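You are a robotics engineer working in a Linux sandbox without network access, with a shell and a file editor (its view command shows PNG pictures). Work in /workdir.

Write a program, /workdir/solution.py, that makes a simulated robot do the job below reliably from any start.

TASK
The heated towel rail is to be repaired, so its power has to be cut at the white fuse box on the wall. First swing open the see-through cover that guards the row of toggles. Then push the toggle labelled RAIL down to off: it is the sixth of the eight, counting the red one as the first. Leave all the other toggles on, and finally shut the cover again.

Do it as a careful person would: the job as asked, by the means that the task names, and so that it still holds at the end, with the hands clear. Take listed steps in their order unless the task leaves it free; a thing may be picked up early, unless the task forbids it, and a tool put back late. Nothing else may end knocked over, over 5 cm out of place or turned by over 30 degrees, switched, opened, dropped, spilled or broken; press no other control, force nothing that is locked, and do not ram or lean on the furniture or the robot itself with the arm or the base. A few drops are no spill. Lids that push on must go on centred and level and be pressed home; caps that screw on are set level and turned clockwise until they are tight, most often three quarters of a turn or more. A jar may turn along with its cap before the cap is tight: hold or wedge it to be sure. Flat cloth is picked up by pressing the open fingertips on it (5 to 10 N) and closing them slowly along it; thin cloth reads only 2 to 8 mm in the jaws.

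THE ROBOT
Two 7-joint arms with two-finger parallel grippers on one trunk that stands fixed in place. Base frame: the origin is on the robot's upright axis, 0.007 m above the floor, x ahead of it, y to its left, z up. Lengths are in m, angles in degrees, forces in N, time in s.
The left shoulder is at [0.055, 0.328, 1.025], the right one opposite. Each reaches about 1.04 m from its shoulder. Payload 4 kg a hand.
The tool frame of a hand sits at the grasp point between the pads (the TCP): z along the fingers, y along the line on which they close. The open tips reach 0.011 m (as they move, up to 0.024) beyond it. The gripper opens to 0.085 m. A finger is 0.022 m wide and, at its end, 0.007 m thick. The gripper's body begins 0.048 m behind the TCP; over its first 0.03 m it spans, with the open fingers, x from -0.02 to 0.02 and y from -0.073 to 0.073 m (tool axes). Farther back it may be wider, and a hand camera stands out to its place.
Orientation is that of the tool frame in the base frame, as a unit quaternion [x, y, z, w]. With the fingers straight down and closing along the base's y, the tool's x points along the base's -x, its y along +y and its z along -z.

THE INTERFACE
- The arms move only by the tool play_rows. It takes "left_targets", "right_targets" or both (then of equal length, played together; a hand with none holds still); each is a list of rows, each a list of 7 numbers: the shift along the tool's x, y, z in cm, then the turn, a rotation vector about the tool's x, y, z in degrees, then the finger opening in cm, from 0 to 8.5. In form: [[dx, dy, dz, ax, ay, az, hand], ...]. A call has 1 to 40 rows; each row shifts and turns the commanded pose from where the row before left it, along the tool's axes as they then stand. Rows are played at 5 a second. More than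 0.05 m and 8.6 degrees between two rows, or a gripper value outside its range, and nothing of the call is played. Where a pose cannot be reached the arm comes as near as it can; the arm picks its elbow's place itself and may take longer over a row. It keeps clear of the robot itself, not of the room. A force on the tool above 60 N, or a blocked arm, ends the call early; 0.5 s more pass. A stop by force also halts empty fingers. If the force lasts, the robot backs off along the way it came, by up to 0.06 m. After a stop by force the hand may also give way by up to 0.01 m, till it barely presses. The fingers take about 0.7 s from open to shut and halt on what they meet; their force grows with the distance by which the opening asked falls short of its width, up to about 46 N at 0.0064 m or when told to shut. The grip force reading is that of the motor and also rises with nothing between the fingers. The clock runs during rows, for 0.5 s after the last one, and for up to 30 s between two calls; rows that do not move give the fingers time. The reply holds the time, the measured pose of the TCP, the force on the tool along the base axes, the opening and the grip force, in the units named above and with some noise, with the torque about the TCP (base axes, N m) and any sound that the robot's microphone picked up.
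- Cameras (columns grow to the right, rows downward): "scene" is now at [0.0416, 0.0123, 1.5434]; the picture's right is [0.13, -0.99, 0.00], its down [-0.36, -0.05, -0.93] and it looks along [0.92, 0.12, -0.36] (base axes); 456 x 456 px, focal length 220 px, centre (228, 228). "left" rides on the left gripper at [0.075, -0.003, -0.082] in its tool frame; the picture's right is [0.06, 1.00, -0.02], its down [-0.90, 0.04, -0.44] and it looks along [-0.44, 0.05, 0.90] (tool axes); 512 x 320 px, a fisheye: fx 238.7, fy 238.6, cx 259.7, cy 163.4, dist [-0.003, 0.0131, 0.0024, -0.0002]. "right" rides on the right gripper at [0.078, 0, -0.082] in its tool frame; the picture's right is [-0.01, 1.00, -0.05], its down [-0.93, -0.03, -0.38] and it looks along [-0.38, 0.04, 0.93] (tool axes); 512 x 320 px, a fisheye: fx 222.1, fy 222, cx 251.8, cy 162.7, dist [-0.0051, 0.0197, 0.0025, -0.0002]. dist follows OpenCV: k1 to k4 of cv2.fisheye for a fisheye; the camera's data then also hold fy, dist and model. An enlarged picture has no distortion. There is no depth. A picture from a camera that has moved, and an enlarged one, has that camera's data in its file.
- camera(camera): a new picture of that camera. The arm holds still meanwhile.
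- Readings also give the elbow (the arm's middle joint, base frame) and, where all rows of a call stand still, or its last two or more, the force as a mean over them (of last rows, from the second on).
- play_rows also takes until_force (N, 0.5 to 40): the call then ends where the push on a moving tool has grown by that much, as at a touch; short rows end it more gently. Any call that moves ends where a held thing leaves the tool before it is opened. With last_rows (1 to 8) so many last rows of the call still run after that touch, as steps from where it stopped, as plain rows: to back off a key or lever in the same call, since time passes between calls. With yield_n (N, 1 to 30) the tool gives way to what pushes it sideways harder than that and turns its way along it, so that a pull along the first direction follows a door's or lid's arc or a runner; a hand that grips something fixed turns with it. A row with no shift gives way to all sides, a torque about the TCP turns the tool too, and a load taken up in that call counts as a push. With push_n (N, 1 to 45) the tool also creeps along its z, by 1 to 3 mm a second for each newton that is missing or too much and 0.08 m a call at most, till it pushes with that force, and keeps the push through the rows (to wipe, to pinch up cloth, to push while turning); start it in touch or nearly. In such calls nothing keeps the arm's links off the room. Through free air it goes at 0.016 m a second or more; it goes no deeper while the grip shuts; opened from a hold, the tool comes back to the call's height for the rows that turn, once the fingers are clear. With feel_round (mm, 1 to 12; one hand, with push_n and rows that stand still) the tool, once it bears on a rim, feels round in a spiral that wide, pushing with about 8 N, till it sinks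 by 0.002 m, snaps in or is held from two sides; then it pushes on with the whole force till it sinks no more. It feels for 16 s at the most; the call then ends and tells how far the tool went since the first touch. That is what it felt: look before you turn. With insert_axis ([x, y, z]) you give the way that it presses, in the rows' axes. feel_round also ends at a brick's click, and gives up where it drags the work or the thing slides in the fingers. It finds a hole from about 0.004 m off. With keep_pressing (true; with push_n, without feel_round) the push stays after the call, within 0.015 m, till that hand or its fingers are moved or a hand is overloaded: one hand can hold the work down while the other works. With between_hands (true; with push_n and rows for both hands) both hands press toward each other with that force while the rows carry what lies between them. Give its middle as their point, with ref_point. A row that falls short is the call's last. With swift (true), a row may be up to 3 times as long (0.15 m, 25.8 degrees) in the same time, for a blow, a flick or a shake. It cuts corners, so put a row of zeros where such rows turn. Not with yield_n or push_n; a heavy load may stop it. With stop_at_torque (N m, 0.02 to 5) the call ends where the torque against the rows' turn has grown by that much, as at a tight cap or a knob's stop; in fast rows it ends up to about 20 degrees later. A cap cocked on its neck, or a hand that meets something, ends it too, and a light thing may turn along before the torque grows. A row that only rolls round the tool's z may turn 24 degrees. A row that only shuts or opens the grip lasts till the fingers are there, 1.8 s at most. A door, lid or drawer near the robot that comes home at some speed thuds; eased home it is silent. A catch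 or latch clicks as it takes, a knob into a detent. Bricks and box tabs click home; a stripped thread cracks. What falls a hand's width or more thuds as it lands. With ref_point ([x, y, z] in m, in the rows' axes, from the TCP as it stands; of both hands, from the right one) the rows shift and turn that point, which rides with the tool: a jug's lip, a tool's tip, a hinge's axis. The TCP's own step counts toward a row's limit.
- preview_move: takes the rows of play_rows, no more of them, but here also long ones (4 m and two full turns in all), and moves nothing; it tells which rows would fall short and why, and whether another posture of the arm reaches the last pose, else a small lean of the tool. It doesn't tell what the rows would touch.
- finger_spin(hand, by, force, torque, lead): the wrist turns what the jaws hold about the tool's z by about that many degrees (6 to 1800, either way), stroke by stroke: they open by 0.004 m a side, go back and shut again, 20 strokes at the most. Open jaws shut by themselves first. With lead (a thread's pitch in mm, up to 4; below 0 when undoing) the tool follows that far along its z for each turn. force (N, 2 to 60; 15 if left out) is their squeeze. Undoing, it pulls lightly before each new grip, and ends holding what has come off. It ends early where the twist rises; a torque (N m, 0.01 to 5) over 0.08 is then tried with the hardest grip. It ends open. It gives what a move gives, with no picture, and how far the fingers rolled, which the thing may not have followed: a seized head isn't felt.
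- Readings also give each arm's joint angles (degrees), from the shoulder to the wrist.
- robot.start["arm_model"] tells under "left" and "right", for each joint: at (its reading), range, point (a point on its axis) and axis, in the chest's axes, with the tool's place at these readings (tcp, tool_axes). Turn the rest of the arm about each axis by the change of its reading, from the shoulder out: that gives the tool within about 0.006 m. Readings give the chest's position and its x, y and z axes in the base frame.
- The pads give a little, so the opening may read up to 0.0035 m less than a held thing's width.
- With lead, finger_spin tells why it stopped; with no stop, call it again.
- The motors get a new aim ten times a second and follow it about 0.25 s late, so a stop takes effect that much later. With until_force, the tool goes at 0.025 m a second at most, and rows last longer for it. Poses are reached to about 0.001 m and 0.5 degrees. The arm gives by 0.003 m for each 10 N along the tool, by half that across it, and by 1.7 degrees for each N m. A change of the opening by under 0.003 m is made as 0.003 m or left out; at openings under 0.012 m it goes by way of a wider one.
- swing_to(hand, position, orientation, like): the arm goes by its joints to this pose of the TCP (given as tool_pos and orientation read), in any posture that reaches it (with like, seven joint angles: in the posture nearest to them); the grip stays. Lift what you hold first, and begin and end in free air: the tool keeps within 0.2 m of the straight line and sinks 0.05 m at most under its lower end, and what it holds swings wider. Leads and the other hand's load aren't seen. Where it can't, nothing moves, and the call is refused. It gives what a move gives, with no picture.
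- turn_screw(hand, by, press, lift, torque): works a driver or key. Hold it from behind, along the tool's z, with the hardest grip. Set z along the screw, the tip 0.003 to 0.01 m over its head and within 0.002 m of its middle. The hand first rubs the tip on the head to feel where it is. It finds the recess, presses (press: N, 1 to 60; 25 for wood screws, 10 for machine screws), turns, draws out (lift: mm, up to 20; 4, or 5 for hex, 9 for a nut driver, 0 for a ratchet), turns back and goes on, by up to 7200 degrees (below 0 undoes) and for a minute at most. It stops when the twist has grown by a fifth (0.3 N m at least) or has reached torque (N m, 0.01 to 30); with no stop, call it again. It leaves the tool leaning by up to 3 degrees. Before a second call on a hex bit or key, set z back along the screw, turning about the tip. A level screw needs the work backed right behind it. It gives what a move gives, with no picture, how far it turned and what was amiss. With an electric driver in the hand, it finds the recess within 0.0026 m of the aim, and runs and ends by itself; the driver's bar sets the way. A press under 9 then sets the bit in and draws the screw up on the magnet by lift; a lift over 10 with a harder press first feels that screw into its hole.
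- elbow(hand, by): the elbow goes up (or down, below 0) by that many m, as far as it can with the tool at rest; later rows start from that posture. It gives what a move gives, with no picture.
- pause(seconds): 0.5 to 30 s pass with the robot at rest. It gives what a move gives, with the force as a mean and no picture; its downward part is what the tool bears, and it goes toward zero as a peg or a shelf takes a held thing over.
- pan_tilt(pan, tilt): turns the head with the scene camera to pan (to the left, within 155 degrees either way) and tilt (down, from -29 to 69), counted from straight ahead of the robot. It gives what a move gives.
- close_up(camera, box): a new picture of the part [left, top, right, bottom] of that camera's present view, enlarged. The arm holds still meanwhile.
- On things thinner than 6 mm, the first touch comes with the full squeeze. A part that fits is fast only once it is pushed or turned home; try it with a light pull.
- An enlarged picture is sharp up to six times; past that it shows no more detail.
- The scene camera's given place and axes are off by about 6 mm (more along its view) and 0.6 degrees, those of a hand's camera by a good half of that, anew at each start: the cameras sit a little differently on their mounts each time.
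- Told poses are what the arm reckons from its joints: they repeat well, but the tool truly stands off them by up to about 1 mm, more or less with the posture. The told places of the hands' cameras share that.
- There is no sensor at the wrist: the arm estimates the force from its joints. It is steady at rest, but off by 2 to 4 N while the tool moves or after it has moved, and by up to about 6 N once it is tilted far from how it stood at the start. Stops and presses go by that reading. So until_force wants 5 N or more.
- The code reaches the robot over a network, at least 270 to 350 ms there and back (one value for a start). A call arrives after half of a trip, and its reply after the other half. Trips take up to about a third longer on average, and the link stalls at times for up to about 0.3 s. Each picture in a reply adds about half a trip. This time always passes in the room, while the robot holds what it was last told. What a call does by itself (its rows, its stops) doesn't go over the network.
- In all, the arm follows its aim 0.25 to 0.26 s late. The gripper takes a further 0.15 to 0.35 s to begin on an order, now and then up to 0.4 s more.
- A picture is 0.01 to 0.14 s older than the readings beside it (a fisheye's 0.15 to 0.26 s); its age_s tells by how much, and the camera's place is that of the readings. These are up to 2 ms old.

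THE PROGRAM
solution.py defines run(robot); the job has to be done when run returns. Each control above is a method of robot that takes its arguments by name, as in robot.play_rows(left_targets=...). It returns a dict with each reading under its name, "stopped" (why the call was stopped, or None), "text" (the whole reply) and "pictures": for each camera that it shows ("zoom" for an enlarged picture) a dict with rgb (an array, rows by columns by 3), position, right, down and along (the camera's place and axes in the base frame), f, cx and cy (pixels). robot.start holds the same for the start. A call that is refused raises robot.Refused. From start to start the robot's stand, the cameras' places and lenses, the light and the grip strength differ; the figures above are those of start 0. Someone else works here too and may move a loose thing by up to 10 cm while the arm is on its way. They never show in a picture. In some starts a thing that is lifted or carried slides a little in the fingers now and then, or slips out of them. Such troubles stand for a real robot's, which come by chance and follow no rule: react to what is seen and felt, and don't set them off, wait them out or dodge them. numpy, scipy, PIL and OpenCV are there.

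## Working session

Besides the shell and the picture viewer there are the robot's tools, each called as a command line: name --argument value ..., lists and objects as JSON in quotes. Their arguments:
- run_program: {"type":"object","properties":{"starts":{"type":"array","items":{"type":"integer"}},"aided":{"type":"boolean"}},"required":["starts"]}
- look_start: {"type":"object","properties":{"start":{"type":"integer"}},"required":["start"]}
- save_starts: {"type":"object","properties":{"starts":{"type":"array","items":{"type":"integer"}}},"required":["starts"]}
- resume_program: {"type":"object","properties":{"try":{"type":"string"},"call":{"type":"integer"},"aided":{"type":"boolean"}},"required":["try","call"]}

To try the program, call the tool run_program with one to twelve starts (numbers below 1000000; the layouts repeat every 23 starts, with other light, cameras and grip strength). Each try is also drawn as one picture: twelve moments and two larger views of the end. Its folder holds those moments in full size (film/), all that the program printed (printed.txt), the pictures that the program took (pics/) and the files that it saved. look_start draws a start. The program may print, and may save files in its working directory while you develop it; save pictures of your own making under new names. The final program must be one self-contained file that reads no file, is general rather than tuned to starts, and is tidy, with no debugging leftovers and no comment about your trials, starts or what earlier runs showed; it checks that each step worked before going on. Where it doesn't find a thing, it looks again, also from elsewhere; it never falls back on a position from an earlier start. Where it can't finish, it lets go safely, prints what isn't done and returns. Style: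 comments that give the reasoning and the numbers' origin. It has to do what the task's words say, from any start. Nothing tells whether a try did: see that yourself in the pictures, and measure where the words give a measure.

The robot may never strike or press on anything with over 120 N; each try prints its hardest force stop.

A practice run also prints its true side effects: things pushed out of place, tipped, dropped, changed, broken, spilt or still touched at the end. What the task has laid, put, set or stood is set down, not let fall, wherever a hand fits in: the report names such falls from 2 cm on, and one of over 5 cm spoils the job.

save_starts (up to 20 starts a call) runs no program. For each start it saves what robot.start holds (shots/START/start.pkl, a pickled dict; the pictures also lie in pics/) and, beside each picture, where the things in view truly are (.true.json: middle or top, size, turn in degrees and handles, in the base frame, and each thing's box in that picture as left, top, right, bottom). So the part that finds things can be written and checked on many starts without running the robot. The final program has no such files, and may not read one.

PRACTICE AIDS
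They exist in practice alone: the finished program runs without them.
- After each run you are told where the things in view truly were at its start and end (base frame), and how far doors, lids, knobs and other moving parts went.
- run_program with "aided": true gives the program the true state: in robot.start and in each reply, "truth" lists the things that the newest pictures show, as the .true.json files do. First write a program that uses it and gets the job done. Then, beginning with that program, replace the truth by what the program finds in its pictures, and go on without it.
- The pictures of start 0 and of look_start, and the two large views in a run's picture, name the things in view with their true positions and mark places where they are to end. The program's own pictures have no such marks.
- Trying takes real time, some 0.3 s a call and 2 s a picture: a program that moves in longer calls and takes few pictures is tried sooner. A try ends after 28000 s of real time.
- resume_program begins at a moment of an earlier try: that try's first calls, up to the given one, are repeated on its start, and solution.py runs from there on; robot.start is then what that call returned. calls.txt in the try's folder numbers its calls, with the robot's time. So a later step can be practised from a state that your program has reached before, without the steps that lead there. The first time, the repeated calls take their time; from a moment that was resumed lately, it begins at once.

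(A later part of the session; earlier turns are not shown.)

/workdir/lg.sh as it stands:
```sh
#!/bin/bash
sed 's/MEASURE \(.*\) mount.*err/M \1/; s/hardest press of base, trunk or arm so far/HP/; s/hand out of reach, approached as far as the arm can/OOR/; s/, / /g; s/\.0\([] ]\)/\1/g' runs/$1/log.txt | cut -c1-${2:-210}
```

```bash
cd /workdir && sed -n 420,720p main.py
```

```text
        scores = cover_scores(view.moved(self.mounts[camera]), self.box, angles)
        return float(scores.max()), float(angles[scores.argmax()])

    def toggles(self):
        """For each toggle, as the head sees it: 1 if plainly on, -1 if plainly off, else 0."""
        view = self.look_at_row("scene").moved(self.mounts["scene"])
        readings = np.array([toggle_reading(view, self.box, k) for k in range(len(SLOT_U))])
        return np.sign(readings) * (np.abs(readings) > 0.25)


# ------------------------------------------------------------------------------------ moving

def shortfall(value, wanted, scale):
    """A cost that is 0 at the wanted value and above, and 1 at one scale below it."""
    return (np.maximum(wanted - value, 0.0) / scale) ** 2


def between(start, end):
    """Poses along the straight way, 0.06 m and 15 degrees apart at most, the last being the end."""
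    shift, turn = end[0] - start[0], (end[1] * start[1].inv()).as_rotvec(degrees=True)
    count = int(max(np.linalg.norm(shift) / 0.06, np.linalg.norm(turn) / 15.0)) + 1
    return [(start[0] + share * shift, Rotation.from_rotvec(share * turn, degrees=True) * start[1])
            for share in np.arange(1, count + 1) / count]


def ball_angles(rotation):
    """The z-y-z angles of a ball joint."""
    m = rotation.as_matrix()
    return np.degrees([np.arctan2(m[:, 1, 2], m[:, 0, 2]), np.arccos(np.clip(m[:, 2, 2], -1.0, 1.0)),
                       np.arctan2(m[:, 2, 1], -m[:, 2, 0])]).T


class Linkage:
    """An arm as two links between ball joints, good to a centimetre. A pose is (position, Rotation)."""

    def __init__(self, start, hand):
        model = start["arm_model"][hand]
        shoulder, elbow, wrist = (np.array(model["point"][k]) for k in (1, 3, 5))
        self.shoulder = start["chest position"] + shoulder @ np.array(start["chest axes"])
        self.upper, self.fore, self.hand = np.linalg.norm(np.diff([shoulder, elbow, wrist, model["tcp"]], axis=0),
                                                          axis=1)
        self.limits = np.array(model["range"])[:, 1]
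        self.sense = np.array(JOINT_SENSE[hand])

    def wrist(self, pose):
        return pose[0] - pose[1].apply(self.hand * UP)

    def slack(self, pose):
        """By how much the wrist could still go out from the shoulder at this pose."""
        return self.upper + self.fore - np.linalg.norm(self.wrist(pose) - self.shoulder)

    def easiest(self, options, least_slack=LEAST_SLACK):
        """Of (pose, awkwardness), the best (pose, cost) in reach, else the one nearest to it."""
        def cost(pose, awkwardness):
            slack = self.slack(pose)
            if slack < least_slack:
                return 1000.0 - slack
            return awkwardness + shortfall(slack, 0.07, 0.04)       # a bent elbow is worth some slant

        return min(((pose, cost(pose, awkwardness)) for pose, awkwardness in options), key=lambda o: o[1])

    def places(self, joints):
        """The elbows, wrists and tool orientations for rows of joint angles."""
        q = np.radians(joints * self.sense)
        upper = Rotation.from_euler("ZYZ", q[:, :3])
        fore = upper * Rotation.from_euler("Y", q[:, 3:4])
        elbows = self.shoulder + upper.apply(self.upper * UP)
        return (elbows, elbows + fore.apply(self.fore * UP),
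                fore * Rotation.from_euler("ZYZ", q[:, 4:]) * TOOL_AT_ZERO)

    def postures(self, pose):
        """Rows of joint angles that give this pose: the elbow all round, each ball joint both ways."""
        reach = self.wrist(pose) - self.shoulder
        length, line = min(np.linalg.norm(reach), self.upper + self.fore - 0.001), unit(reach)
        along = (self.upper ** 2 - self.fore ** 2 + length ** 2) / (2 * length)
        side = unit(np.cross(line, UP))
        bulge = Rotation.from_rotvec(np.outer(np.arange(0, 360, 10), line), degrees=True).apply(side)
        elbows = along * line + np.sqrt(self.upper ** 2 - along ** 2) * bulge
        pin = np.cross(bulge, line)
        upper, fore = (Rotation.from_matrix(np.stack([np.cross(pin, z), pin, z], axis=-1))
                       for z in (unit(elbows), unit(length * line - elbows)))
        q = np.column_stack([ball_angles(upper), np.degrees((upper.inv() * fore).magnitude()),
                             ball_angles(fore.inv() * pose[1] * TOOL_AT_ZERO.inv())])
        for ball in (slice(0, 3), slice(4, 7)):
            flipped = q.copy()
            flipped[:, ball] = q[:, ball] * [1, -1, 1] - np.sign(q[:, ball]) * [180, 0, 180]
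            q = np.concatenate([q, flipped])
        return q * self.sense


class Arm:
    """Moves one arm. The room tells how far points are off the wall and off the cover."""

    def __init__(self, robot, hand, room):
        self.robot, self.hand, self.room = robot, hand, room
        self.links = Linkage(robot.start, hand)
        self.reading = robot.start
        self.jaws = WIDE_JAWS
        self.aim = None         # where the last rows were to end, if they weren't stopped
        self.rest = None        # where it waits, hanging down, once it has been made ready
        self.way_back = []      # the poses by which it leaves its present work
        position, orientation = self.pose
        picture = robot.start["pictures"][hand]
        self.eye = orientation.inv().apply(picture["position"] - position)
        self.gaze = orientation.inv().apply(np.array(picture["along"]))

    @property
    def pose(self):
        return (np.array(self.reading[f"{self.hand}_tool_pos"]),
                Rotation.from_quat(self.reading[f"{self.hand}_orientation"]))

    @property
    def joints(self):
        return np.array(self.reading[f"{self.hand}_joint angles"])

    @property
    def width(self):
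        return self.reading[f"{self.hand}_grip_width"]

    def is_at(self, pose, within):
        position, orientation = self.pose
        return (np.linalg.norm(position - pose[0]) < within
                and np.degrees((orientation.inv() * pose[1]).magnitude()) < 2.5)

    # Long ways go by the joints, in postures chosen here. Over long rows the arm would let its elbow
    # wander, into the joints' ends or against the furniture beside the robot.

    def strain(self, postures):
        """A cost for each posture, for joints near their ends and for an elbow near the wall or the neck."""
        elbows = self.links.places(postures)[0]
        margin = np.delete(self.links.limits - np.abs(postures), 3, axis=1).min(axis=1)     # the bend is given
        return (shortfall(margin, 40.0, 20.0) + shortfall(margin, 5.0, 0.5)
                + shortfall(self.room.off_wall(elbows), ELBOW_CLEARANCE + 0.12, 0.05)
                + shortfall(np.linalg.norm(elbows[:, :2], axis=1), NECK_CLEARANCE + 0.05, 0.025))

    def route(self, way, work):
        """The cheapest chain of postures along the way that also allows the work and the return to rest."""
        home = between(([way[-1]] + work)[-1], self.rest) if self.rest else []
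        chains, costs = self.joints[None, None], np.zeros(1)
        # Rows pick their own postures by the least joint travel, so the work must need no more than that.
        for poses, stride in ((way, 40.0), (work, 15.0), (home, 40.0)):
            for pose in poses:
                postures = self.links.postures(pose)
                totals = costs + (((postures[:, None] - chains[:, -1]) / stride) ** 2).sum(axis=2)
                chains = np.concatenate([chains[totals.argmin(axis=1)], postures[:, None]], axis=1)
                costs = totals.min(axis=1) + self.strain(postures)
        return chains[costs.argmin(), 1:len(way) + 1]

    def may_swing(self, posture):
        """Whether the straight way in the joints is clear, and well within what swing_to allows."""
        elbows, wrists, tools = self.links.places(np.linspace(self.joints, posture, 25))
        tips = wrists + tools.apply(self.links.hand * UP)
        chord = tips[-1] - tips[0]
        share = np.clip((tips - tips[0]) @ chord / max(chord @ chord, 1e-9), 0.0, 1.0)
        if (np.linalg.norm(tips - tips[0] - np.outer(share, chord), axis=1).max() > 0.17
                or tips[:, 2].min() < tips[[0, -1], 2].min() - 0.035):
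            return False
        parts = [tips, tips + tools.apply(self.eye), wrists]
        gaps = [self.room.off_wall(elbows) - ELBOW_CLEARANCE]
        gaps += [off(part) - HAND_CLEARANCE for part in parts for off in (self.room.off_wall, self.room.off_cover)]
        gaps += [np.linalg.norm(part[:, :2], axis=1) - NECK_CLEARANCE for part in parts + [elbows]]
        # What begins or ends nearer than that may not come nearer still.
        return all(gap.min() > min(0.0, gap[0] - 0.01, gap[-1] - 0.01) for gap in gaps)

    def travel(self, pose, work=()):
        """Go through free air, in as few swings as are clear; True if it got there."""
        way = between(self.pose, pose)
        stations = list(zip(way, self.route(way, list(work))))
        while stations:
            reached = next((k for k in reversed(range(len(stations))) if self.swing_to(*stations[k])), None)
            if reached is None or self.reading["stopped"]:
                break
            stations = stations[reached + 1:]
        return self.is_at(pose, 0.01)

    def swing_to(self, pose, posture):
        """False if that swing isn't clear or is refused; then nothing has moved."""
        if not self.may_swing(posture):
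            return False
        try:
            self.reading = self.robot.swing_to(hand=self.hand, position=pose[0].tolist(),
                                               orientation=pose[1].as_quat().tolist(), like=posture.tolist())
        except self.robot.Refused:
            return False
        self.aim = None
        return True

    def make_ready(self, position):
        """Take the hanging hand to its resting place, and there roll it till its camera is on the left."""
        rest = position, tool_orientation(0.0, -90.0)
        if not self.is_at((position, self.pose[1]), 0.01):
            self.travel((position, self.pose[1]))
        # The roll may have to go the long way round, so it is one swing in which the last joint is free.
        postures = self.links.postures(rest)
        costs = self.strain(postures) + (((postures - self.joints)[:, :6] / 60.0) ** 2).sum(axis=1)
        if not any(self.swing_to(rest, postures[k]) for k in np.argsort(costs)[:8]):
            raise Trouble(f"the {self.hand} hand could not be turned for the work")
        self.rest = rest

    def withdraw(self):
        """Leave the work the way it came, and go to rest."""
        way, self.way_back = self.way_back, []
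        if way and not self.follow(way, step=0.012):
            self.follow(way[-1:], step=0.012)
        if self.rest is not None and not (self.is_at(self.rest, 0.02) or self.travel(self.rest)):
            raise Trouble(f"the {self.hand} arm did not get back to its rest")

    # At the work the tool goes by rows.

    def play(self, rows, **options):
        """Play rows of shift and turn at the present opening; True if they weren't stopped."""
        rows = [[*map(float, row), 100.0 * self.jaws] for row in rows]
        for k in range(0, len(rows), 40):
            self.reading = self.robot.play_rows(**{f"{self.hand}_targets": rows[k:k + 40]}, **options)
            if self.reading["stopped"]:
                return False
        return True

    def follow(self, poses, step=0.02, loaded=False, **options):
        """Go through the poses in rows of at most step; True if they weren't stopped.

        Rows add to the commanded pose. Under load they are counted from the last aim: counted from
        the measured pose, what the arm has given way would be added again with each call.
        """
        position, orientation = self.aim if loaded and self.aim else self.pose
        rows = []
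        for goal, facing in poses:
            turn = (orientation.inv() * facing).as_rotvec(degrees=True)
            count = int(max(np.linalg.norm(goal - position) / step, np.linalg.norm(turn) / 7.0)) + 1
            for k in range(count):
                axes = orientation * Rotation.from_rotvec(turn * k / count, degrees=True)
                rows.append([*axes.inv().apply(goal - position) * 100.0 / count, *turn / count])
            position, orientation = goal, facing
        self.aim = poses[-1] if self.play(rows, **options) else None
        return self.aim is not None

    def creep(self, poses):
        """Go the last centimetres, halting at a touch; True if it came to the last pose."""
        # 10 N is clear of the 2 to 4 N by which the force reading wanders in motion.
        if self.follow(poses, step=0.005, until_force=10) and not self.is_at(poses[-1], 0.001):
            self.follow(poses[-1:], step=0.002, until_force=10)
        return self.is_at(poses[-1], 0.003)

    def push(self, direction, force, free_way, step):
        """Push until the force has grown by that much; True if it did. The stop eases it off again."""
        position, orientation = self.pose
        # At its softest the outstretched arm gives about 1.6 mm for each newton.
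        goal = position + direction * (free_way + 0.0016 * force)
        step = max(step, np.linalg.norm(goal - position) / 39)      # one call: the growth counts per call
        return not self.follow([(goal, orientation)], step=step, until_force=force)

    def set_jaws(self, opening):
        self.jaws = opening
        self.play([np.zeros(6)])


# ----------------------------------------------------------------------------------- the job

def fin_slack(angle):
    """The reach to be kept in hand at the fin: more where the cover has to be pressed home."""
    return np.interp(angle, [30.0, 60.0], [0.022, LEAST_SLACK])


class Job:
    def __init__(self, robot):
        self.sight = Sight(robot)
        self.arms = [Arm(robot, hand, self) for hand in HANDS]
        self.angle = None       # the cover's, as last seen or felt
        self.spans = {}         # for each arm, the cover's angles between which it reaches the fin

    @property
    def box(self):
        return self.sight.box

    def off_wall(self, points):
        return (points - self.box.hinge) @ self.box.out

    def off_cover(self, points):
        local = self.box.local(points, self.angle)
        return np.linalg.norm(local - np.clip(local, TRAY[0], TRAY[1]), axis=-1) * self.box.mm

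    def resting_place(self, arm):
        """Near where the hand hangs: low enough for the head to see over the wrist, and with room to roll."""
        u, n, z = self.box.local(arm.pose[0])
        # The camera's bracket sweeps 0.14 m; only the wall within 0.45 m of the box is taken to be flat.
        return self.box.point((min(u, 720.0), max(n, 240.0), min(z, -350.0)))

    # Finding the box

    def locate(self):
        self.sight.search()
        self.angle = self.see_cover()
        open_fin = self.box.point(FIN_PIVOT, WIDE_OPEN)
        self.survey(min(self.arms, key=lambda arm: np.linalg.norm(open_fin - arm.links.shoulder)))
        for arm in self.arms:
            reached = [a for a in np.arange(0.0, WIDE_OPEN + 0.5) if self.reaches_fin(arm, a)]
            if reached:
                self.spans[arm] = min(reached), max(reached)
        if not any(low == 0.0 for low, _ in self.spans.values()):
            raise Trouble("the cover's handle is out of reach")
        # Each hand that will be needed looks now, while the cover leaves it room.
```

```bash
cd /workdir && sed -n 720,970p main.py
```

```text
        # Each hand that will be needed looks now, while the cover leaves it room.
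        self.survey(min(self.spans, key=lambda arm: (self.short_of(arm, 0.0), arm.rest is None)))
        self.survey(self.toggle_arm())

    def see_cover(self):
        """The cover's angle as the head sees it: where it is expected, else wherever it fits best."""
        expected = (-1.0, 25.0) if self.angle is None else (self.angle - 5.0, self.angle + 5.0)
        score, angle = self.sight.match_cover("scene", *expected)
        if score > SURE_MATCH:
            return angle
        # Clutter may fit nearly as well as a cover seen from behind, so the expected place gets a lead.
        score, angle = max((score + 0.1, angle), *(self.sight.match_cover("scene", *part)
                                                   for part in ((-1, 25), (22, 50), (47, 78), (75, 112))))
        if score < FAIR_MATCH:
            raise Trouble("the cover's handle was not seen")
        return angle

    def viewpoint(self, arm, swing, roll):
        """A pose, clear of the cover, from which the hand's camera looks at the row."""
        middle = self.box.point((SLOT_U.mean(), FACE_N, ON_Z))
        heading = np.clip(bearing(middle - arm.links.shoulder) - self.box.yaw, 22.0, 42.0) + swing
        # 0.14 m before the cover's edge leaves room for the fin and the open fingers.
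        jut = TRAY[1][0] * self.box.mm * np.sin(np.radians(self.angle)) if self.angle < OPEN_ENOUGH else 0.0
        clearance = max(0.2, jut + 0.14)
        poses = []
        for pitch in range(-15, 36, 5):
            facing = tool_orientation(self.box.yaw + heading, pitch, roll)
            position, gaze = middle - facing.apply(arm.eye), facing.apply(arm.gaze)
            back = (clearance - (position - self.box.hinge) @ self.box.out) / (gaze @ self.box.out)
            poses.append((position + back * gaze, facing))
        return min(poses, key=lambda pose: abs(arm.links.slack(pose) - 0.16))     # elbow near a right angle

    def survey(self, arm):
        """Look at the row with a hand turned three ways: that tells its camera's mount from the box's place."""
        if self.sight.count(arm.hand) >= 3:
            return
        arm.make_ready(self.resting_place(arm))
        for swing, roll in ((0, 0), (20, 45), (-18, 30), (15, -40), (-15, -25), (22, 0), (0, 55), (-10, 10)):
            if arm.travel(self.viewpoint(arm, swing, roll)):
                self.sight.measure(arm.hand)
            if self.sight.count(arm.hand) >= 4:
                break
        arm.withdraw()
        if self.sight.count(arm.hand) < 3:
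            raise Trouble(f"the {arm.hand} hand's camera did not make out the toggles")

    # The cover

    def fin_pose(self, arm, angle, offset=0.0):
        """The pose that pinches the fin at that angle of the cover, or stands off it."""
        point = self.box.point(FIN_PIVOT, angle) + offset
        options = []
        # The hand always leans a little to the cover's free edge, which keeps its camera off the cover.
        steepest = MAX_HEADING if np.linalg.norm(offset) > 0.02 else min(MAX_HEADING, MAX_LEAN - angle)
        for heading in np.arange(steepest, max(10.0 - angle, -10.0), -1.0):
            facing = tool_orientation(self.box.yaw + heading)
            options.append(((point - facing.apply(PINCH), facing), ((heading - 20.0) / 25.0) ** 2))
        return arm.links.easiest(options, fin_slack(angle))[0]

    def reaches_fin(self, arm, angle):
        return arm.links.slack(self.fin_pose(arm, angle)) >= fin_slack(angle)

    def way_to_fin(self, arm, angle):
        """Poses from 0.15 m off to the fin: along the fingers, but never from behind the cover's plane."""
        _, facing = self.fin_pose(arm, angle)
        yaw = min(bearing(facing.apply(UP)), self.box.yaw - angle + 80.0)
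        return [self.fin_pose(arm, angle, -gap * level(yaw)) for gap in (0.15, 0.06, 0.03, 0.0)]

    def holds_fin(self, arm):
        # The pads give by up to 3.5 mm.
        return abs(arm.width - (FIN[1][2] - FIN[0][2]) * self.box.mm) < 0.005

    def felt_angle(self, arm):
        position, orientation = arm.pose
        return self.box.cover_angle(position + orientation.apply(PINCH))

    def take_fin(self, arm, end):
        """Go up to the fin, check its place from there and pinch it; True if it is held."""
        way = self.way_to_fin(arm, self.angle)
        arc = [self.fin_pose(arm, a) for a in np.linspace(self.angle, end, int(abs(end - self.angle) / 8.0) + 2)]
        if not arm.travel(way[0], way[1:2] + arc + self.way_to_fin(arm, end)[1::-1]):
            return False
        arm.jaws, arm.way_back = FIN_JAWS, way[:1]
        arm.follow(way[1:2])
        # The hand's camera tells the angle only where the fin's path runs across its view.
        if bearing(way[1][1].apply(UP)) - self.box.yaw + self.angle > 55.0:
            score, angle = self.sight.match_cover(arm.hand, self.angle - 4.0, self.angle + 4.0)
            if score > FAIR_MATCH:
                self.angle = angle
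                way = self.way_to_fin(arm, self.angle)
        arm.way_back = way[2::-1]
        if not arm.creep(way[2:]):
            return False
        arm.set_jaws(0.0)
        return self.holds_fin(arm)

    def lead(self, arm, end):
        """Lead the held fin along its arc; True if it is still held."""
        stages = [(a, 0.025) for a in np.linspace(self.angle, end, int(abs(end - self.angle) / 25.0) + 2)[1:]]
        if self.angle < NEARLY_SHUT:        # ease it out of the catch
            stages.insert(0, (NEARLY_SHUT, 0.003))
        angle, wider = self.angle, 0.0
        for stop, step in stages:
            angles = np.linspace(angle, stop, int(abs(stop - angle) / 2.5) + 2)[1:]
            outward = level(self.box.yaw - angles - 90.0)
            poses = [self.fin_pose(arm, a, wider * r) for a, r in zip(angles, outward)]
            arm.follow(poses, step, loaded=True)
            if not self.holds_fin(arm) or abs(self.felt_angle(arm) - stop) > 8.0:
                return False
            # The fin rolls a little between the pads; what the arm gives way tells the arc's true radius.
            angle, wider = stop, np.clip(wider + (arm.pose[0] - poses[-1][0]) @ outward[-1], -0.015, 0.015)
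        return True

    def swing(self, arm, end):
        """Take the held cover to that angle, pressing it home if it is to be shut; True if still held."""
        held = self.lead(arm, max(end, NEARLY_SHUT))
        if held and end == 0.0:
            for force in (12, 25, 40):      # no harder than the catch needs; it may need 36 N
                arm.push(-self.box.out, force, 0.025, step=0.002)
                if "click" in arm.reading["text"]:
                    break
        arm.follow([arm.pose], loaded=True)     # slacken, or the arm would flick the cover as it lets go
        self.angle = self.felt_angle(arm)
        arm.way_back = self.way_to_fin(arm, self.angle)[2::-1]
        return held

    def short_of(self, arm, angle):
        return abs(np.clip(angle, *self.spans[arm]) - angle)

    def next_stroke(self, goal):
        """The arm that takes the cover nearest the goal, and the angle at which it is to let go."""
        able = [arm for arm in self.spans if self.short_of(arm, max(self.angle, 0.0)) < 1.5]
        if not able:
            raise Trouble("the cover's handle is out of reach")
        arm = min(able, key=lambda a: (self.short_of(a, goal), a.rest is None))
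        if self.short_of(arm, goal) == 0.0:
            return arm, goal
        # Hand over in the middle of what both arms reach.
        lows, highs = zip(*self.spans.values())
        return arm, (max(lows) + min(highs)) / 2

    def move_cover(self, goal, within):
        for _ in range(6):      # two strokes at most, and some to spare for a miss or a slip
            if abs(self.angle - goal) < within:
                return
            arm, end = self.next_stroke(goal)
            self.survey(arm)
            led = self.take_fin(arm, end) and self.swing(arm, end)
            arm.set_jaws(FIN_JAWS)
            arm.withdraw()
            seen = self.see_cover()
            # A cover that stands out from the wall is felt better than it is seen, unless it has moved since.
            if not led or end == 0.0 or abs(seen - self.angle) > 4.5:
                self.angle = seen

    def open_cover(self):
        self.move_cover(max(high for _, high in self.spans.values()), 5.0)
        if self.angle < OPEN_ENOUGH:
            raise Trouble(f"the cover opened by only {self.angle:.0f} degrees")

    def shut_cover(self):
        self.move_cover(0.0, SHUT_WITHIN)
        if self.angle >= SHUT_WITHIN:
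            raise Trouble(f"the cover stays open by {self.angle:.0f} degrees")

    # The toggle

    def toggle_pose(self, arm, gap=0.002):
        """The (pose, cost) with a finger above and one below the toggle, the tips that far off the face.

        The upper finger's flat rubber pad does the pushing: a finger's sloping back would slide off.
        """
        options = []
        for heading in np.arange(5.0, MAX_HEADING + 0.5):
            # Square to the wall the tip's middle belongs over the toggle; at 45 degrees, its corner.
            aside = TOGGLE_HALF_WIDTH * (1.0 - heading / 45.0)
            corner = self.box.point((SLOT_U[RAIL] + aside, FACE_N, ON_Z)) + gap * self.box.out
            # Pointing up gains reach, but each degree takes the upper tip 0.5 mm back off the toggle.
            for pitch in range(7):
                facing = tool_orientation(self.box.yaw + heading, pitch)
                options.append(((corner - facing.apply(PAD_CORNER), facing),
                                ((heading - 12.0) / 25.0) ** 2 + (pitch / 2.5) ** 2))
        return arm.links.easiest(options)

    def push_toggle(self, arm, gap):
        """One go at the toggle; True if it was felt to come to a stop at the slot's lower end."""
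        position, facing = self.toggle_pose(arm, gap)[0]
        back = -facing.apply(UP)
        way = [(position + distance * back, facing) for distance in (0.16, 0.035, 0.0)]
        if not arm.travel(way[0], way[1:]):
            return False
        arm.jaws, arm.way_back = TOGGLE_JAWS, way[1::-1]
        arm.follow(way[1:2])
        if not arm.creep(way[1:]):
            return False
        # The TCP's height when the upper pad lies on a toggle that is off.
        lowest = position[2] - arm.width / 2 + (TOGGLE_HALF_HEIGHT + OFF_Z - ON_Z) * self.box.mm
        for force in (18, 29, 40):      # no harder than it needs; a switch may need 36 N
            stopped = arm.push(-UP, force, arm.pose[0][2] - lowest, step=0.003)
            left = arm.pose[0][2] - lowest
            if left < 0.001 or not stopped:
                break
        # Draw out level with the toggle as it now stands, so that the lower finger can't lift it.
        drop = (arm.pose[0][2] + 0.004 - position[2]) * UP
        arm.way_back = [(place + drop, facing) for place, _ in way[::-1]]
        return stopped and abs(left) < 0.004

    def toggle_arm(self):
        """The arm that gets at the toggle best; an idle one only if it does so clearly better."""
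        arm = min(self.arms, key=lambda a: self.toggle_pose(a)[1] + 0.8 * (a.rest is None))
        if arm.links.slack(self.toggle_pose(arm)[0]) < LEAST_SLACK:
            raise Trouble("the toggle is out of reach")
        return arm

    def switch_off(self):
        arm = self.toggle_arm()
        self.survey(arm)
        for gap in (0.002, 0.0005, -0.001):     # after a miss, reach deeper
            felt_off = self.push_toggle(arm, gap)
            arm.withdraw()
            seen = self.sight.toggles()
            if seen[RAIL] < 0 or (felt_off and seen[RAIL] == 0):
                if (np.delete(seen, RAIL) < 0).any():
                    print("Another toggle looks to be off as well.")
                return
        raise Trouble("the RAIL toggle did not go down")

    def let_go(self):
        """Release the fin, if it is held, and take both hands clear."""
        for arm in self.arms:
            if arm.jaws == 0.0:
                arm.set_jaws(FIN_JAWS)
                self.angle = self.felt_angle(arm)
                arm.way_back = self.way_to_fin(arm, self.angle)[2::-1]
            arm.withdraw()


def run(robot):
    job = Job(robot)
    steps = [("find the fuse box", job.locate), ("open the cover", job.open_cover),
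             ("switch RAIL off", job.switch_off), ("shut the cover", job.shut_cover)]
    for k, (_, step) in enumerate(steps):
        try:
            step()
        except (Trouble, robot.Refused) as trouble:
            print(f"Stopped: {trouble}. Not done: {', '.join(name for name, _ in steps[k:])}.")
            with contextlib.suppress(Trouble, robot.Refused):
                job.let_go()
            return
    print("Done: RAIL is off and the cover is shut.")
```

```bash
cd /workdir && ls runs | tail -12 && ./lg.sh 012_start21 170 && echo ---- && ./lg.sh 012_start17 170
```

```text
010_start19
010_start2
010_start21
010_start3
010_start4
011_start16
011_start4
012_start17
012_start21
012_start4
013_start21
014_start21
M scene True 0.2s n 94 scale 0.900 fin [58.6 79 11] hinge [114 74.2 11]
COVER scene 0.5s 10 true 10 score 0.68 next 0.45
  S l t 17.5 [277 720 -421] q [92 -15 76 92 14 90 -106] dq 5 el [471 1010 -83] 10.0
  S l t 24.1 [212 228 -52] q [60 14 51 80 66 -19 -168] dq 95 el [566 813 -84] 10.0
M left True 0.2s n 72 scale 1.032 fin [1.9 -0.2 0.8] hinge [5.4 -2.5 0.8]
REFUSED swing_to [60 32 34 77 -41 -42 -20] it found no way there; nothing moved
REFUSED swing_to [63 26 39 80 -37 -31 -35] it found no way there; nothing moved
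  S l t 33 [298 243 -47] q [64 20 44 81 -22 -19 -59] dq 1 el [610 748 -79] 10.0
REFUSED swing_to [60 32 34 77 -41 -42 -20] it found no way there; nothing moved
  S l t 35.7 [302 225 -53] q [61 25 38 79 -36 -30 -34] dq 0 el [611 716 -93] 10.0
  S l t 37.5 [306 208 -60] q [58 31 32 77 -40 -42 -19] dq 1 el [606 682 -112] 10.0
M left True 0.1s n 62 scale 1.038 fin [-1 -0.2 1.2] hinge [0.5 -2.5 1.2]
  S l t 43.7 [176 207 -91] q [4 40 -14 66 32 -47 -80] dq 1 el [389 714 -148] 10.0
  S l t 46.1 [131 207 -102] q [-3 52 -24 49 56 -49 -103] dq 2 el [321 711 -206] 10.0
M left True 0.2s n 72 scale 1.036 fin [-1.3 0.4 0.7] hinge [0.7 -1.6 0.7]
  S l t 53.8 [302 207 -114] q [2 38 -68 75 -47 -53 -45] dq 18 el [393 735 -133] 10.0
M left True 0.2s n 72 scale 1.038 fin [-0.7 -0.3 0.4] hinge [0.7 -1 0.4]
  S l t 61.3 [339 654 -330] q [-65 29 -109 87 -149 -92 48] dq 5 el [412 990 -99] 10.0
  S l t 62.7 [343 704 -355] q [-67 30 -106 90 -150 -98 52] dq 4 el [408 998 -103] 10.0
  S r t 64.9 [720 239 -354] q [86 20 107 91 -19 94 -159] dq 6 el [875 499 -77] 10.0
  S r t 78.7 [719 239 -355] q [96 8 101 91 -8 89 95] dq 7 el [937 450 -55] 10.0
  S r t 84.2 [475 222 -236] q [107 4 71 101 64 40 10] dq 3 el [962 432 -51] 10.0
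REFUSED swing_to [48 41 15 78 133 69 -52] it found no way there; nothing moved
REFUSED swing_to [54 30 19 91 124 60 -48] it found no way there; nothing moved
  S r t 88.4 [377 214 -188] q [63 19 27 97 110 48 -36] dq 1 el [855 453 -74] 10.0
REFUSED swing_to [48 41 15 78 133 69 -52] it found no way there; nothing moved
  S r t 90.6 [328 210 -163] q [53 29 17 90 123 59 -47] dq 1 el [788 443 -103] 10.0
  S r t 92.3 [279 207 -139] q [47 40 14 77 132 68 -51] dq 0 el [720 433 -149] 10.0
M right True 0.2s n 72 scale 1.039 fin [-0.6 -0.4 0.3] hinge [0.5 -1.1 0.3]
  S r t 96.5 [375 207 -26] q [62 12 32 86 118 34 -59] dq 2 el [901 429 -59] 10.0
  S r t 99.1 [407 207 11] q [33 4 0 82 102 27 -44] dq 0 el [955 393 -51] 10.0
  S r t 102.1 [439 207 50] q [29 0 1 76 61 19 -13] dq 2 el [990 397 -49] 10.0
M right True 0.3s n 92 scale 1.038 fin [-0.6 -0.3 0.5] hinge [0.7 -0.8 0.5]
  S r t 106.8 [396 207 18] q [35 7 0 79 101 32 -48] dq 1 el [936 392 -53] 10.0
  S r t 109 [352 207 -13] q [55 17 22 77 112 42 -62] dq 2 el [862 431 -69] 10.0
REFUSED swing_to [45 62 11 32 119 72 -47] it found no way there; nothing moved
REFUSED swing_to [49 44 13 57 118 67 -59] it found no way there; nothing moved
  S r t 111.6 [309 206 -45] q [51 30 16 70 116 55 -63] dq 0 el [783 437 -105] 10.0
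REFUSED swing_to [45 62 11 32 119 72 -47] it found no way there; nothing moved
  S r t 113.8 [267 207 -76] q [48 44 14 56 117 65 -58] dq 1 el [702 441 -166] 10.0
REFUSED swing_to [45 62 11 32 119 72 -47] it found no way there; nothing moved
TRAVEL FAILED right
  S r t 122.8 [405 207 -39] q [72 5 46 73 39 31 86] dq 6 el [943 421 -52] 10.0
M right True 0.3s n 72 scale 1.038 fin [-0.5 -0.5 0.4] hinge [0.7 -0.8 0.4]
REFUSED swing_to [48 57 12 44 111 71 3] it found no way there; nothing moved
REFUSED swing_to [51 39 15 67 110 60 2] it found no way there; nothing moved
REFUSED swing_to [55 25 20 77 104 46 11] it found no way there; nothing moved
  S r t 128.9 [359 208 -70] q [60 13 29 78 83 32 37] dq 1 el [889 433 -62] 10.0
REFUSED swing_to [48 57 12 44 111 71 3] it found no way there; nothing moved
REFUSED swing_to [51 39 15 67 110 60 2] it found no way there; nothing moved
  S r t 132.2 [315 207 -100] q [54 25 19 76 104 45 12] dq 0 el [815 440 -89] 10.0
REFUSED swing_to [48 57 12 44 111 71 3] it found no way there; nothing moved
  S r t 134.5 [269 207 -130] q [51 39 15 65 109 59 2] dq 1 el [729 448 -143] 10.0
REFUSED swing_to [48 57 12 44 111 71 3] it found no way there; nothing moved
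TRAVEL FAILED right
  S r t 139.5 [411 207 -15] q [117 3 96 83 43 10 43] dq 11 el [966 428 -51] 10.0
M right True 0.3s n 72 scale 1.038 fin [-0.5 -0.4 0.4] hinge [0.8 -0.7 0.4]
  S r t 144.1 [450 212 -57] q [148 6 132 84 6 21 77] dq 10 el [987 456 -53] 10.0
  S r t 148.6 [718 240 -354] q [96 9 102 91 -8 89 96] dq 7 el [935 454 -56] 10.0
SPANS 4.1s {'left': [10 89] 'right': [0 52]}
  S l t 153 [435 237 0] q [2 22 -68 66 -89 -36 25] dq 51 el [464 800 -77] 10.0
   l 5  t 155.7 [412.7 153.3 1.4] F [3 2 0] w 0.0685 q [17 35 -65 46 -87 -37 38] el [446 706 -120] 10 0.0145
   l 14 10 t 159.3 [396.6 97.4 -1.2] F [3 2 0] w 0.0685 q [26 45 -70 24 -95 -37 63] el [455 636 -166] 10 0.0145
   l 1 10 t 161.2 [396.8 96.9 0.2] F [1 3 -1] w 0.0685 q [25 45 -70 25 -94 -36 62] el [452 638 -166] 10 0.0145
   l 1  t 163.5 [396.5 96.9 -0.1] F [1 4 -1] w 0.0416 q [25 45 -70 25 -94 -36 62] el [452 638 -166] 10 0.0145
TAKE left True
   l 8  t 166 [349.6 226.8 -0.2] F [6 4 0] w 0.0416 q [-5 28 -71 60 -95 -29 37] el [419 794 -95] 29.6 0.0145
   l 8  t 168.6 [258 334.2 -0.1] F [8 5 0] w 0.0416 q [-38 30 -94 70 -109 -22 54] el [378 900 -103] 49.5 0.0145
   l 8  t 171.3 [132.9 402.5 -0.1] F [4 4 3] w 0.0416 q [-43 47 -110 61 -114 -33 82] el [287 925 -176] 69.8 0.0145
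   l 8  t 173.8 [-5.1 425.2 -0.1] F [5 5 2] w 0.0416 q [-27 54 -121 20 -121 -54 122] el [256 836 -217] 89 0.0145
   l 1  t 174.9 [-6.2 425.2 -0.1] F [3 3 4] w 0.0416 q [-26 54 -121 19 -121 -54 122] el [256 834 -216] 89.1 0.0145
SWING left 89 True felt 88.7 true 89.1
   l 1  t 176.7 [-6.3 424 -1.3] F [2 2 1] w 0.0685 q [-26 54 -121 19 -121 -53 123] el [256 835 -218] 89 0.0145
   l 14  t 180.4 [-25.7 560.9 0.1] F [1 0 0] w 0.0685 q [-51 55 -121 45 -118 -46 103] el [261 977 -218] 89 0.0145
  S l t 183.7 [269 675 -283] q [-75 28 -109 80 -147 -90 66] dq 6 el [434 1015 -96] 89.0
  S l t 185.6 [342 703 -354] q [-66 30 -106 89 -150 -98 52] dq 5 el [406 995 -103] 89.0
COVER scene 0.2s 90.4 true 89 score 0.61 next 0.47
  S r t 189.8 [539 172 -165] q [112 14 112 77 -5 57 81] dq 5 el [939 500 -63] 89.0
TRAVEL FAILED right
PUSH right 0.002 False heading 45 pitch -36.5
  S r t 192.6 [719 240 -354] q [96 9 102 91 -9 90 96] dq 7 el [934 454 -56] 89.0
TOGGLE 0.66 0.63 1.09 1.08 1.06 1.08 1.08 1.09
  S r t 196.8 [540 171 -164] q [112 14 112 77 -5 57 81] dq 5 el [940 499 -63] 89.0
TRAVEL FAILED right
PUSH right 0.0005 False heading 45 pitch -36.5
  S r t 199.6 [719 240 -354] q [95 9 102 91 -9 90 96] dq 7 el [934 453 -56] 89.0
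TOGGLE 0.66 0.63 1.09 1.07 1.06 1.08 1.07 1.08
  S r t 203 [575 184 -203] q [112 15 116 78 -11 67 88] dq 5 el [937 502 -64] 89.0
TRAVEL FAILED right
PUSH right -0.001 False heading 45 pitch -43.7
  S r t 205.3 [719 240 -354] q [94 9 101 91 -8 90 96] dq 6 el [934 451 -56] 89.0
TOGGLE 0.66 0.63 1.08 1.08 1.05 1.09 1.08 1.08
----
M scene True 0.2s n 94 scale 0.900 fin [60.1 95.1 10.5] hinge [124 96.9 10.5]
COVER scene 0.4s -0.3 true 0 score 0.74 next 0.59
  S l t 5.6 [475 240 -446] q [93 -24 62 96 22 94 149] dq 1 el [284 532 -135] 0.0
  S l t 19.3 [474 240 -446] q [70 -12 58 96 10 90 -102] dq 5 el [382 577 -104] 0.0
  S l t 23.8 [276 222 34] q [-6 -30 8 80 17 45 -99] dq 1 el [489 791 -158] 0.0
M left True 0.2s n 96 scale 1.071 fin [4.7 -1.3 -0] hinge [3.8 -2.9 -0]
  S l t 28.5 [401 186 49] q [-45 -13 -46 71 61 59 -103] dq 3 el [582 639 -81] 0.0
M left True 0.1s n 96 scale 1.064 fin [1 2.9 -1.4] hinge [2.6 2.8 -1.4]
  S l t 35.2 [228 187 22] q [55 -40 47 75 40 38 -62] dq 3 el [307 702 -160] 0.0
M left True 0.1s n 96 scale 1.066 fin [-1.2 -0.7 0] hinge [-0.5 -0.6 0]
  S l t 42.6 [339 187 17] q [-57 -15 -32 71 22 47 -157] dq 1 el [614 635 -86] 0.0
M left True 0.2s n 63 scale 1.065 fin [-0.7 -0.8 -0.3] hinge [0.4 -0.7 -0.3]
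  S l t 48.3 [525 301 -366] q [-2 -4 -1 95 0 88 -88] dq 1 el [519 597 -70] 0.0
SPANS 2.5s {'left': [0 92]}
  S l t 53.4 [455 157 0] q [-8 -20 -9 91 48 29 -138] dq 2 el [536 708 -95] 0.0
   l 5  t 55.3 [425.8 76.8 0.5] F [-1 -2 2] w 0.0684 q [-10 -9 -7 84 49 23 -138] el [530 635 -74] 0 0.0149
   l 13 10 t 58.8 [406.6 24.6 0.1] F [2 -2 -1] w 0.0684 q [-12 -2 -6 78 50 20 -138] el [521 584 -70] 0 0.0149
   l 1  t 60.9 [407.3 25.6 0.1] F [-0 2 1] w 0.0425 q [-12 -2 -6 78 51 20 -139] el [521 585 -69] -0 0.0149
TAKE left True
   l 8  t 63.6 [406.7 43.9 0.2] F [1 -4 3] w 0.0425 q [-12 -4 -5 81 48 19 -136] el [526 604 -70] 2.5 0.0149
   l 9  t 66.3 [373.8 182.4 -0] F [6 -2 2] w 0.0425 q [5 -24 13 93 33 22 -115] el [500 731 -104] 22.5 0.0149
   l 10  t 69.2 [278.6 317.3 -0.2] F [9 2 2] w 0.0425 q [20 -44 27 92 33 36 -97] el [414 823 -182] 45.8 0.0149
   l 10  t 72.1 [136.5 401.6 -0.1] F [4 -0 1] w 0.0425 q [35 -55 37 73 34 53 -77] el [324 825 -239] 69.3 0.0149
   l 10  t 75 [-22.7 425.6 -0.7] F [5 8 5] w 0.0425 q [64 -53 48 17 33 84 -47] el [234 690 -224] 91.4 0.0149
   l 1  t 76.3 [-25.3 425.9 -0.6] F [-1 -2 -1] w 0.0425 q [63 -53 48 19 33 82 -47] el [234 696 -226] 91.7 0.0149
SWING left 92 True felt 91.2 true 91.7
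   l 1  t 78 [-22.4 424 0.3] F [1 -2 -0] w 0.0684 q [64 -53 47 18 33 83 -47] el [233 692 -226] 90.9 0.0149
   l 14  t 81.7 [-47.1 554.1 0.1] F [1 -3 -0] w 0.0684 q [37 -55 48 47 41 60 -64] el [316 814 -234] 90.9 0.0149
  S l t 83.7 [85 496 -84] q [23 -50 44 68 35 70 -70] dq 2 el [390 840 -209] 90.9
  S l t 86.8 [524 301 -367] q [0 -3 1 95 0 88 -88] dq 1 el [518 596 -70] 90.9
COVER scene 0.2s 91.6 true 90.9 score 0.67 next 0.61
  S l t 93 [315 151 -10] q [-48 -12 0 89 -72 38 -21] dq 1 el [585 631 -79] 90.9
   l 7  t 95.3 [290.8 36.3 -11.5] F [1 -1 -1] w 0.0263 q [-42 2 -7 76 -64 24 -27] el [510 562 -70] 90.9 0.0149
   l 8 10 t 97.8 [284 4.6 -10.9] F [-0 -1 -0] w 0.0263 q [-40 6 -7 71 -59 23 -31] el [490 536 -72] 90.9 0.0149
   l 18 18 t 100.4 [284.3 5 -18.7] F [-1 -1 2] w 0.0266 q [-41 6 -8 74 -65 21 -25] el [492 539 -72] 90.9 0.0148 stopped in row 9 (left hand): the force on the tool change
   l 21 29 t 104 [284.1 4.6 -33.2] F [1 -5 5] w 0.0266 q [-43 6 -11 78 -78 19 -11] el [492 542 -72] 90.9 -0 stopped in row 14 (left hand): the force on the tool changed b
PUSH left 0.002 True heading 12 pitch 1.9
   l 15  t 107.9 [315.1 152.2 -30.9] F [-0 -4 1] w 0.0263 q [-48 -13 1 93 -76 37 -16] el [587 635 -80] 90.9 -0.0
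  S l t 112.8 [525 301 -367] q [-5 -3 -3 95 0 88 -88] dq 3 el [520 597 -70] 90.9
TOGGLE 0.73 0.62 1.06 1.05 1.06 -1.12 1.04 1.00
  S l t 120.1 [41 514 -56] q [14 -18 111 62 -50 74 -20] dq 96 el [478 684 -88] 90.9
TRAVEL FAILED left
TAKE left False
   l 1  t 122.3 [41 515.4 -56.1] F [-0 -2 -1] w 0.0681 q [14 -18 111 62 -50 74 -20] el [479 684 -88] 90.9 -0.0
  S l t 126.3 [217 438 -168] q [-19 -25 44 82 -10 75 -42] dq 1 el [570 732 -107] 90.9
  S l t 129.7 [525 301 -366] q [0 -4 1 95 0 89 -88] dq 1 el [518 596 -70] 90.9
COVER scene 0.2s 91.5 true 90.9 score 0.68 next 0.62
  S l t 137.2 [38 515 -56] q [14 -18 112 62 -50 73 -20] dq 97 el [477 682 -89] 90.9
TRAVEL FAILED left
TAKE left False
   l 1  t 138.2 [38.8 515.1 -56.7] F [1 -3 1] w 0.0681 q [14 -18 112 62 -50 73 -20] el [477 682 -89] 90.9 -0.0
  S l t 142.3 [215 437 -169] q [-19 -25 45 82 -9 75 -41] dq 1 el [568 730 -106] 90.9
  S l t 145.8 [524 301 -367] q [0 -4 0 95 0 88 -88] dq 0 el [518 596 -70] 90.9
COVER scene 0.2s 92.1 true 90.9 score 0.67 next 0.59
  S l t 153.2 [34 514 -56] q [14 -18 111 62 -49 72 -21] dq 98 el [478 682 -88] 90.9
TRAVEL FAILED left
TAKE left False
   l 1  t 154.3 [34.2 514.3 -56.2] F [0 -4 0] w 0.0681 q [14 -18 111 62 -49 72 -21] el [478 682 -88] 90.9 -0.0
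  S l t 158.3 [212 436 -168] q [-19 -25 44 82 -9 75 -42] dq 2 el [569 727 -105] 90.9
  S l t 161.6 [525 301 -366] q [0 -4 0 95 0 88 -89] dq 0 el [518 597 -70] 90.9
COVER scene 0.2s 91.5 true 90.9 score 0.69 next 0.62
  S l t 169.1 [38 514 -56] q [14 -18 111 62 -50 73 -20] dq 96 el [477 684 -88] 90.9
TRAVEL FAILED left
TAKE left False
   l 1  t 170.2 [38.8 514.9 -56.4] F [1 -4 -0] w 0.0681 q [14 -18 111 62 -50 73 -20] el [477 684 -88] 90.9 -0.0
  S l t 174.3 [215 437 -168] q [-19 -25 44 82 -9 75 -41] dq 2 el [570 730 -106] 90.9
  S l t 177.7 [525 301 -366] q [0 -4 1 95 0 88 -89] dq 1 el [518 597 -70] 90.9
COVER scene 0.2s 91.5 true 90.9 score 0.67 next 0.62
  S l t 185.2 [39 515 -56] q [15 -19 112 62 -50 74 -21] dq 96 el [476 684 -88] 90.9
TRAVEL FAILED left
TAKE left False
   l 1  t 186.5 [39 515.5 -56.7] F [-0 -3 1] w 0.0681 q [14 -18 111 62 -50 73 -20] el [478 684 -88] 90.9 -0.0
  S l t 190.5 [216 437 -169] q [-19 -25 45 82 -10 75 -41] dq 1 el [569 729 -106] 90.9
  S l t 194 [524 301 -366] q [0 -3 0 94 0 89 -89] dq 0 el [518 594 -70] 90.9
COVER scene 0.2s 92.1 true 90.9 score 0.68 next 0.59
  S l t 201.4 [33 514 -56] q [14 -19 110 62 -49 72 -21] dq 97 el [477 685 -89] 90.9
TRAVEL FAILED left
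TAKE left False
   l 1  t 202.5 [34 514.3 -56.3] F [-1 -3 0] w 0.0681 q [14 -19 110 62 -49 72 -21] el [477 684 -90] 90.9 -0.0
  S l t 206.5 [212 437 -169] q [-18 -25 45 82 -9 74 -42] dq 2 el [568 731 -106] 90.9
  S l t 209.9 [525 301 -366] q [0 -4 0 95 0 88 -88] dq 0 el [518 597 -70] 90.9
COVER scene 0.2s 92 true 90.9 score 0.67 next 0.61
```

```bash
cd /workdir && tail -45 solution.py; for d in runs/013* runs/014*; do echo $d; cut -c1-260 $d/printed.txt | head -50; done
```

```text
                if (np.delete(seen, RAIL) < 0).any():
                    print("Another toggle looks to be off as well.")
                return
        raise Trouble("the RAIL toggle did not go down")

    def let_go(self):
        """Release the fin, if it is held, and take both hands clear."""
        for arm in self.arms:
            if arm.jaws == 0.0:
                arm.set_jaws(FIN_JAWS)
                self.angle = self.felt_angle(arm)
                arm.way_back = self.way_to_fin(arm, self.angle)[2::-1]
            arm.withdraw()


def run(robot):
    job = Job(robot)
    steps = [("find the fuse box", job.locate), ("open the cover", job.open_cover),
             ("switch RAIL off", job.switch_off), ("shut the cover", job.shut_cover)]
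    for k, (_, step) in enumerate(steps):
        try:
            step()
        except (Trouble, robot.Refused) as trouble:
            print(f"Stopped: {trouble}. Not done: {', '.join(name for name, _ in steps[k:])}.")
            with contextlib.suppress(Trouble, robot.Refused):
                job.let_go()
            return
    print("Done: RAIL is off and the cover is shut.")
def run(robot):
    import pickle
    r=robot.start; P0=r['right_tool_pos'];Q=r['right_orientation'];q0=r['right_joint angles']
    L=Linkage.__new__(Linkage); L.shoulder=np.array([.06,-.335,1.025]);L.upper,L.fore,L.hand=.421,.314,.31;L.sense=np.array(JOINT_SENSE['right'])
    def t(q,like=0,tag=''):
        q=np.array(q,float); e,w,T=L.places(q[None]); p=w[0]+T[0].apply(L.hand*UP)
        try:
            r=robot.swing_to(hand='right',position=p.tolist(),orientation=T[0].as_quat().tolist(),**({} if like is None else {'like':(q+like).tolist()}))
            print(tag,q.astype(int),'ok',np.round(r['right_joint angles']).astype(int))
            r=robot.swing_to(hand='right',position=P0,orientation=Q,like=q0)
            if abs(np.array(r['right_joint angles'])-q0).max()>3: print('back',r['right_joint angles'])
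        except robot.Refused as e: print(tag,q.astype(int),e)
    a=[45,62,11,32,119,72,-47]
    t(a);t(a);t(a,None,'nolike');t(a,np.array(q0)-a,'likenow')
    t([48,62,14,56,117,65,-58]);t([48,44,14,32,117,65,-58]);t([48,62,14,32,117,65,-58]);t([48,44,14,56,119,72,-47])
    Pq=L.postures((np.array(P0),Rotation.from_quat(Q)))[:36]; k=np.abs(Pq-q0).sum(1).argmin()
    for d in (-2,2,4,7): t(Pq[(k+d)%36],0,'swivel')
runs/013_start21
(224, 207, -107) True ok [ 47.  53.  14.  45. 115.  64. -56.] 112.0 None
(240, 207, -107) True ok [ 47.  50.  12.  51. 118.  67. -58.] 115.0 None
(224, 260, -107) True ok [ 52.  54.  14.  43. 113.  68. -52.] 118.0 None
(224, 207, -180) True ok [ 46.  56.  10.  52. 120.  72. -65.] 121.3 None
(224, 207, -60) True ok [ 46.  52.  13.  37. 112.  61. -47.] 124.8 None
(330, 90, -200) True ok [ 32.  44.   4.  83. 136.  78. -85.] 129.2 None
(400, 20, -250) True ok [  22.   43.    4.   96.  145.   84. -100.] 134.8 None
(450, -30, -300) True ok [  13.   47.    2.  103.  152.   92. -108.] 141.6 None
(470, -110, -350) True ok [  -0.   55.   -6.   97.  166.   94. -110.] 148.8 None
runs/014_start21
 [ 45  62  11  32 119  72 -47] ok [ 44  61   7  34 -57 -73 133]
 [ 45  62  11  32 119  72 -47] ok [ 44  61  10  33 120  72 -48]
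nolike [ 45  62  11  32 119  72 -47] ok [ 45  61  10  34 120  72 -48]
likenow [ 45  62  11  32 119  72 -47] it found no way there; nothing moved
 [ 48  62  14  56 117  65 -58] ok [ 48  62  15  57 117  65 -59]
 [ 48  44  14  32 117  65 -58] ok [ 48  43  16  34 116  64 -59]
 [ 48  62  14  32 117  65 -58] ok [ 48  61  15  34 117  65 -59]
 [ 48  44  14  56 119  72 -47] ok [ 48  43  15  57 118  71 -48]
swivel [ 58  48  38  55 102  56 -62] ok [ 58  47  38  57 104  56 -63]
swivel [ 37  45 -13  55 132  74 -51] ok [ 36  45 -15  56 134  75 -52]
swivel [ 27  48 -38  55 147  81 -43] ok [ 29  48 -34  55 145  80 -45]
swivel [ 19  58 -70  55 171  87 -28] ok [ 32  46 -24  56 139  78 -49]
```

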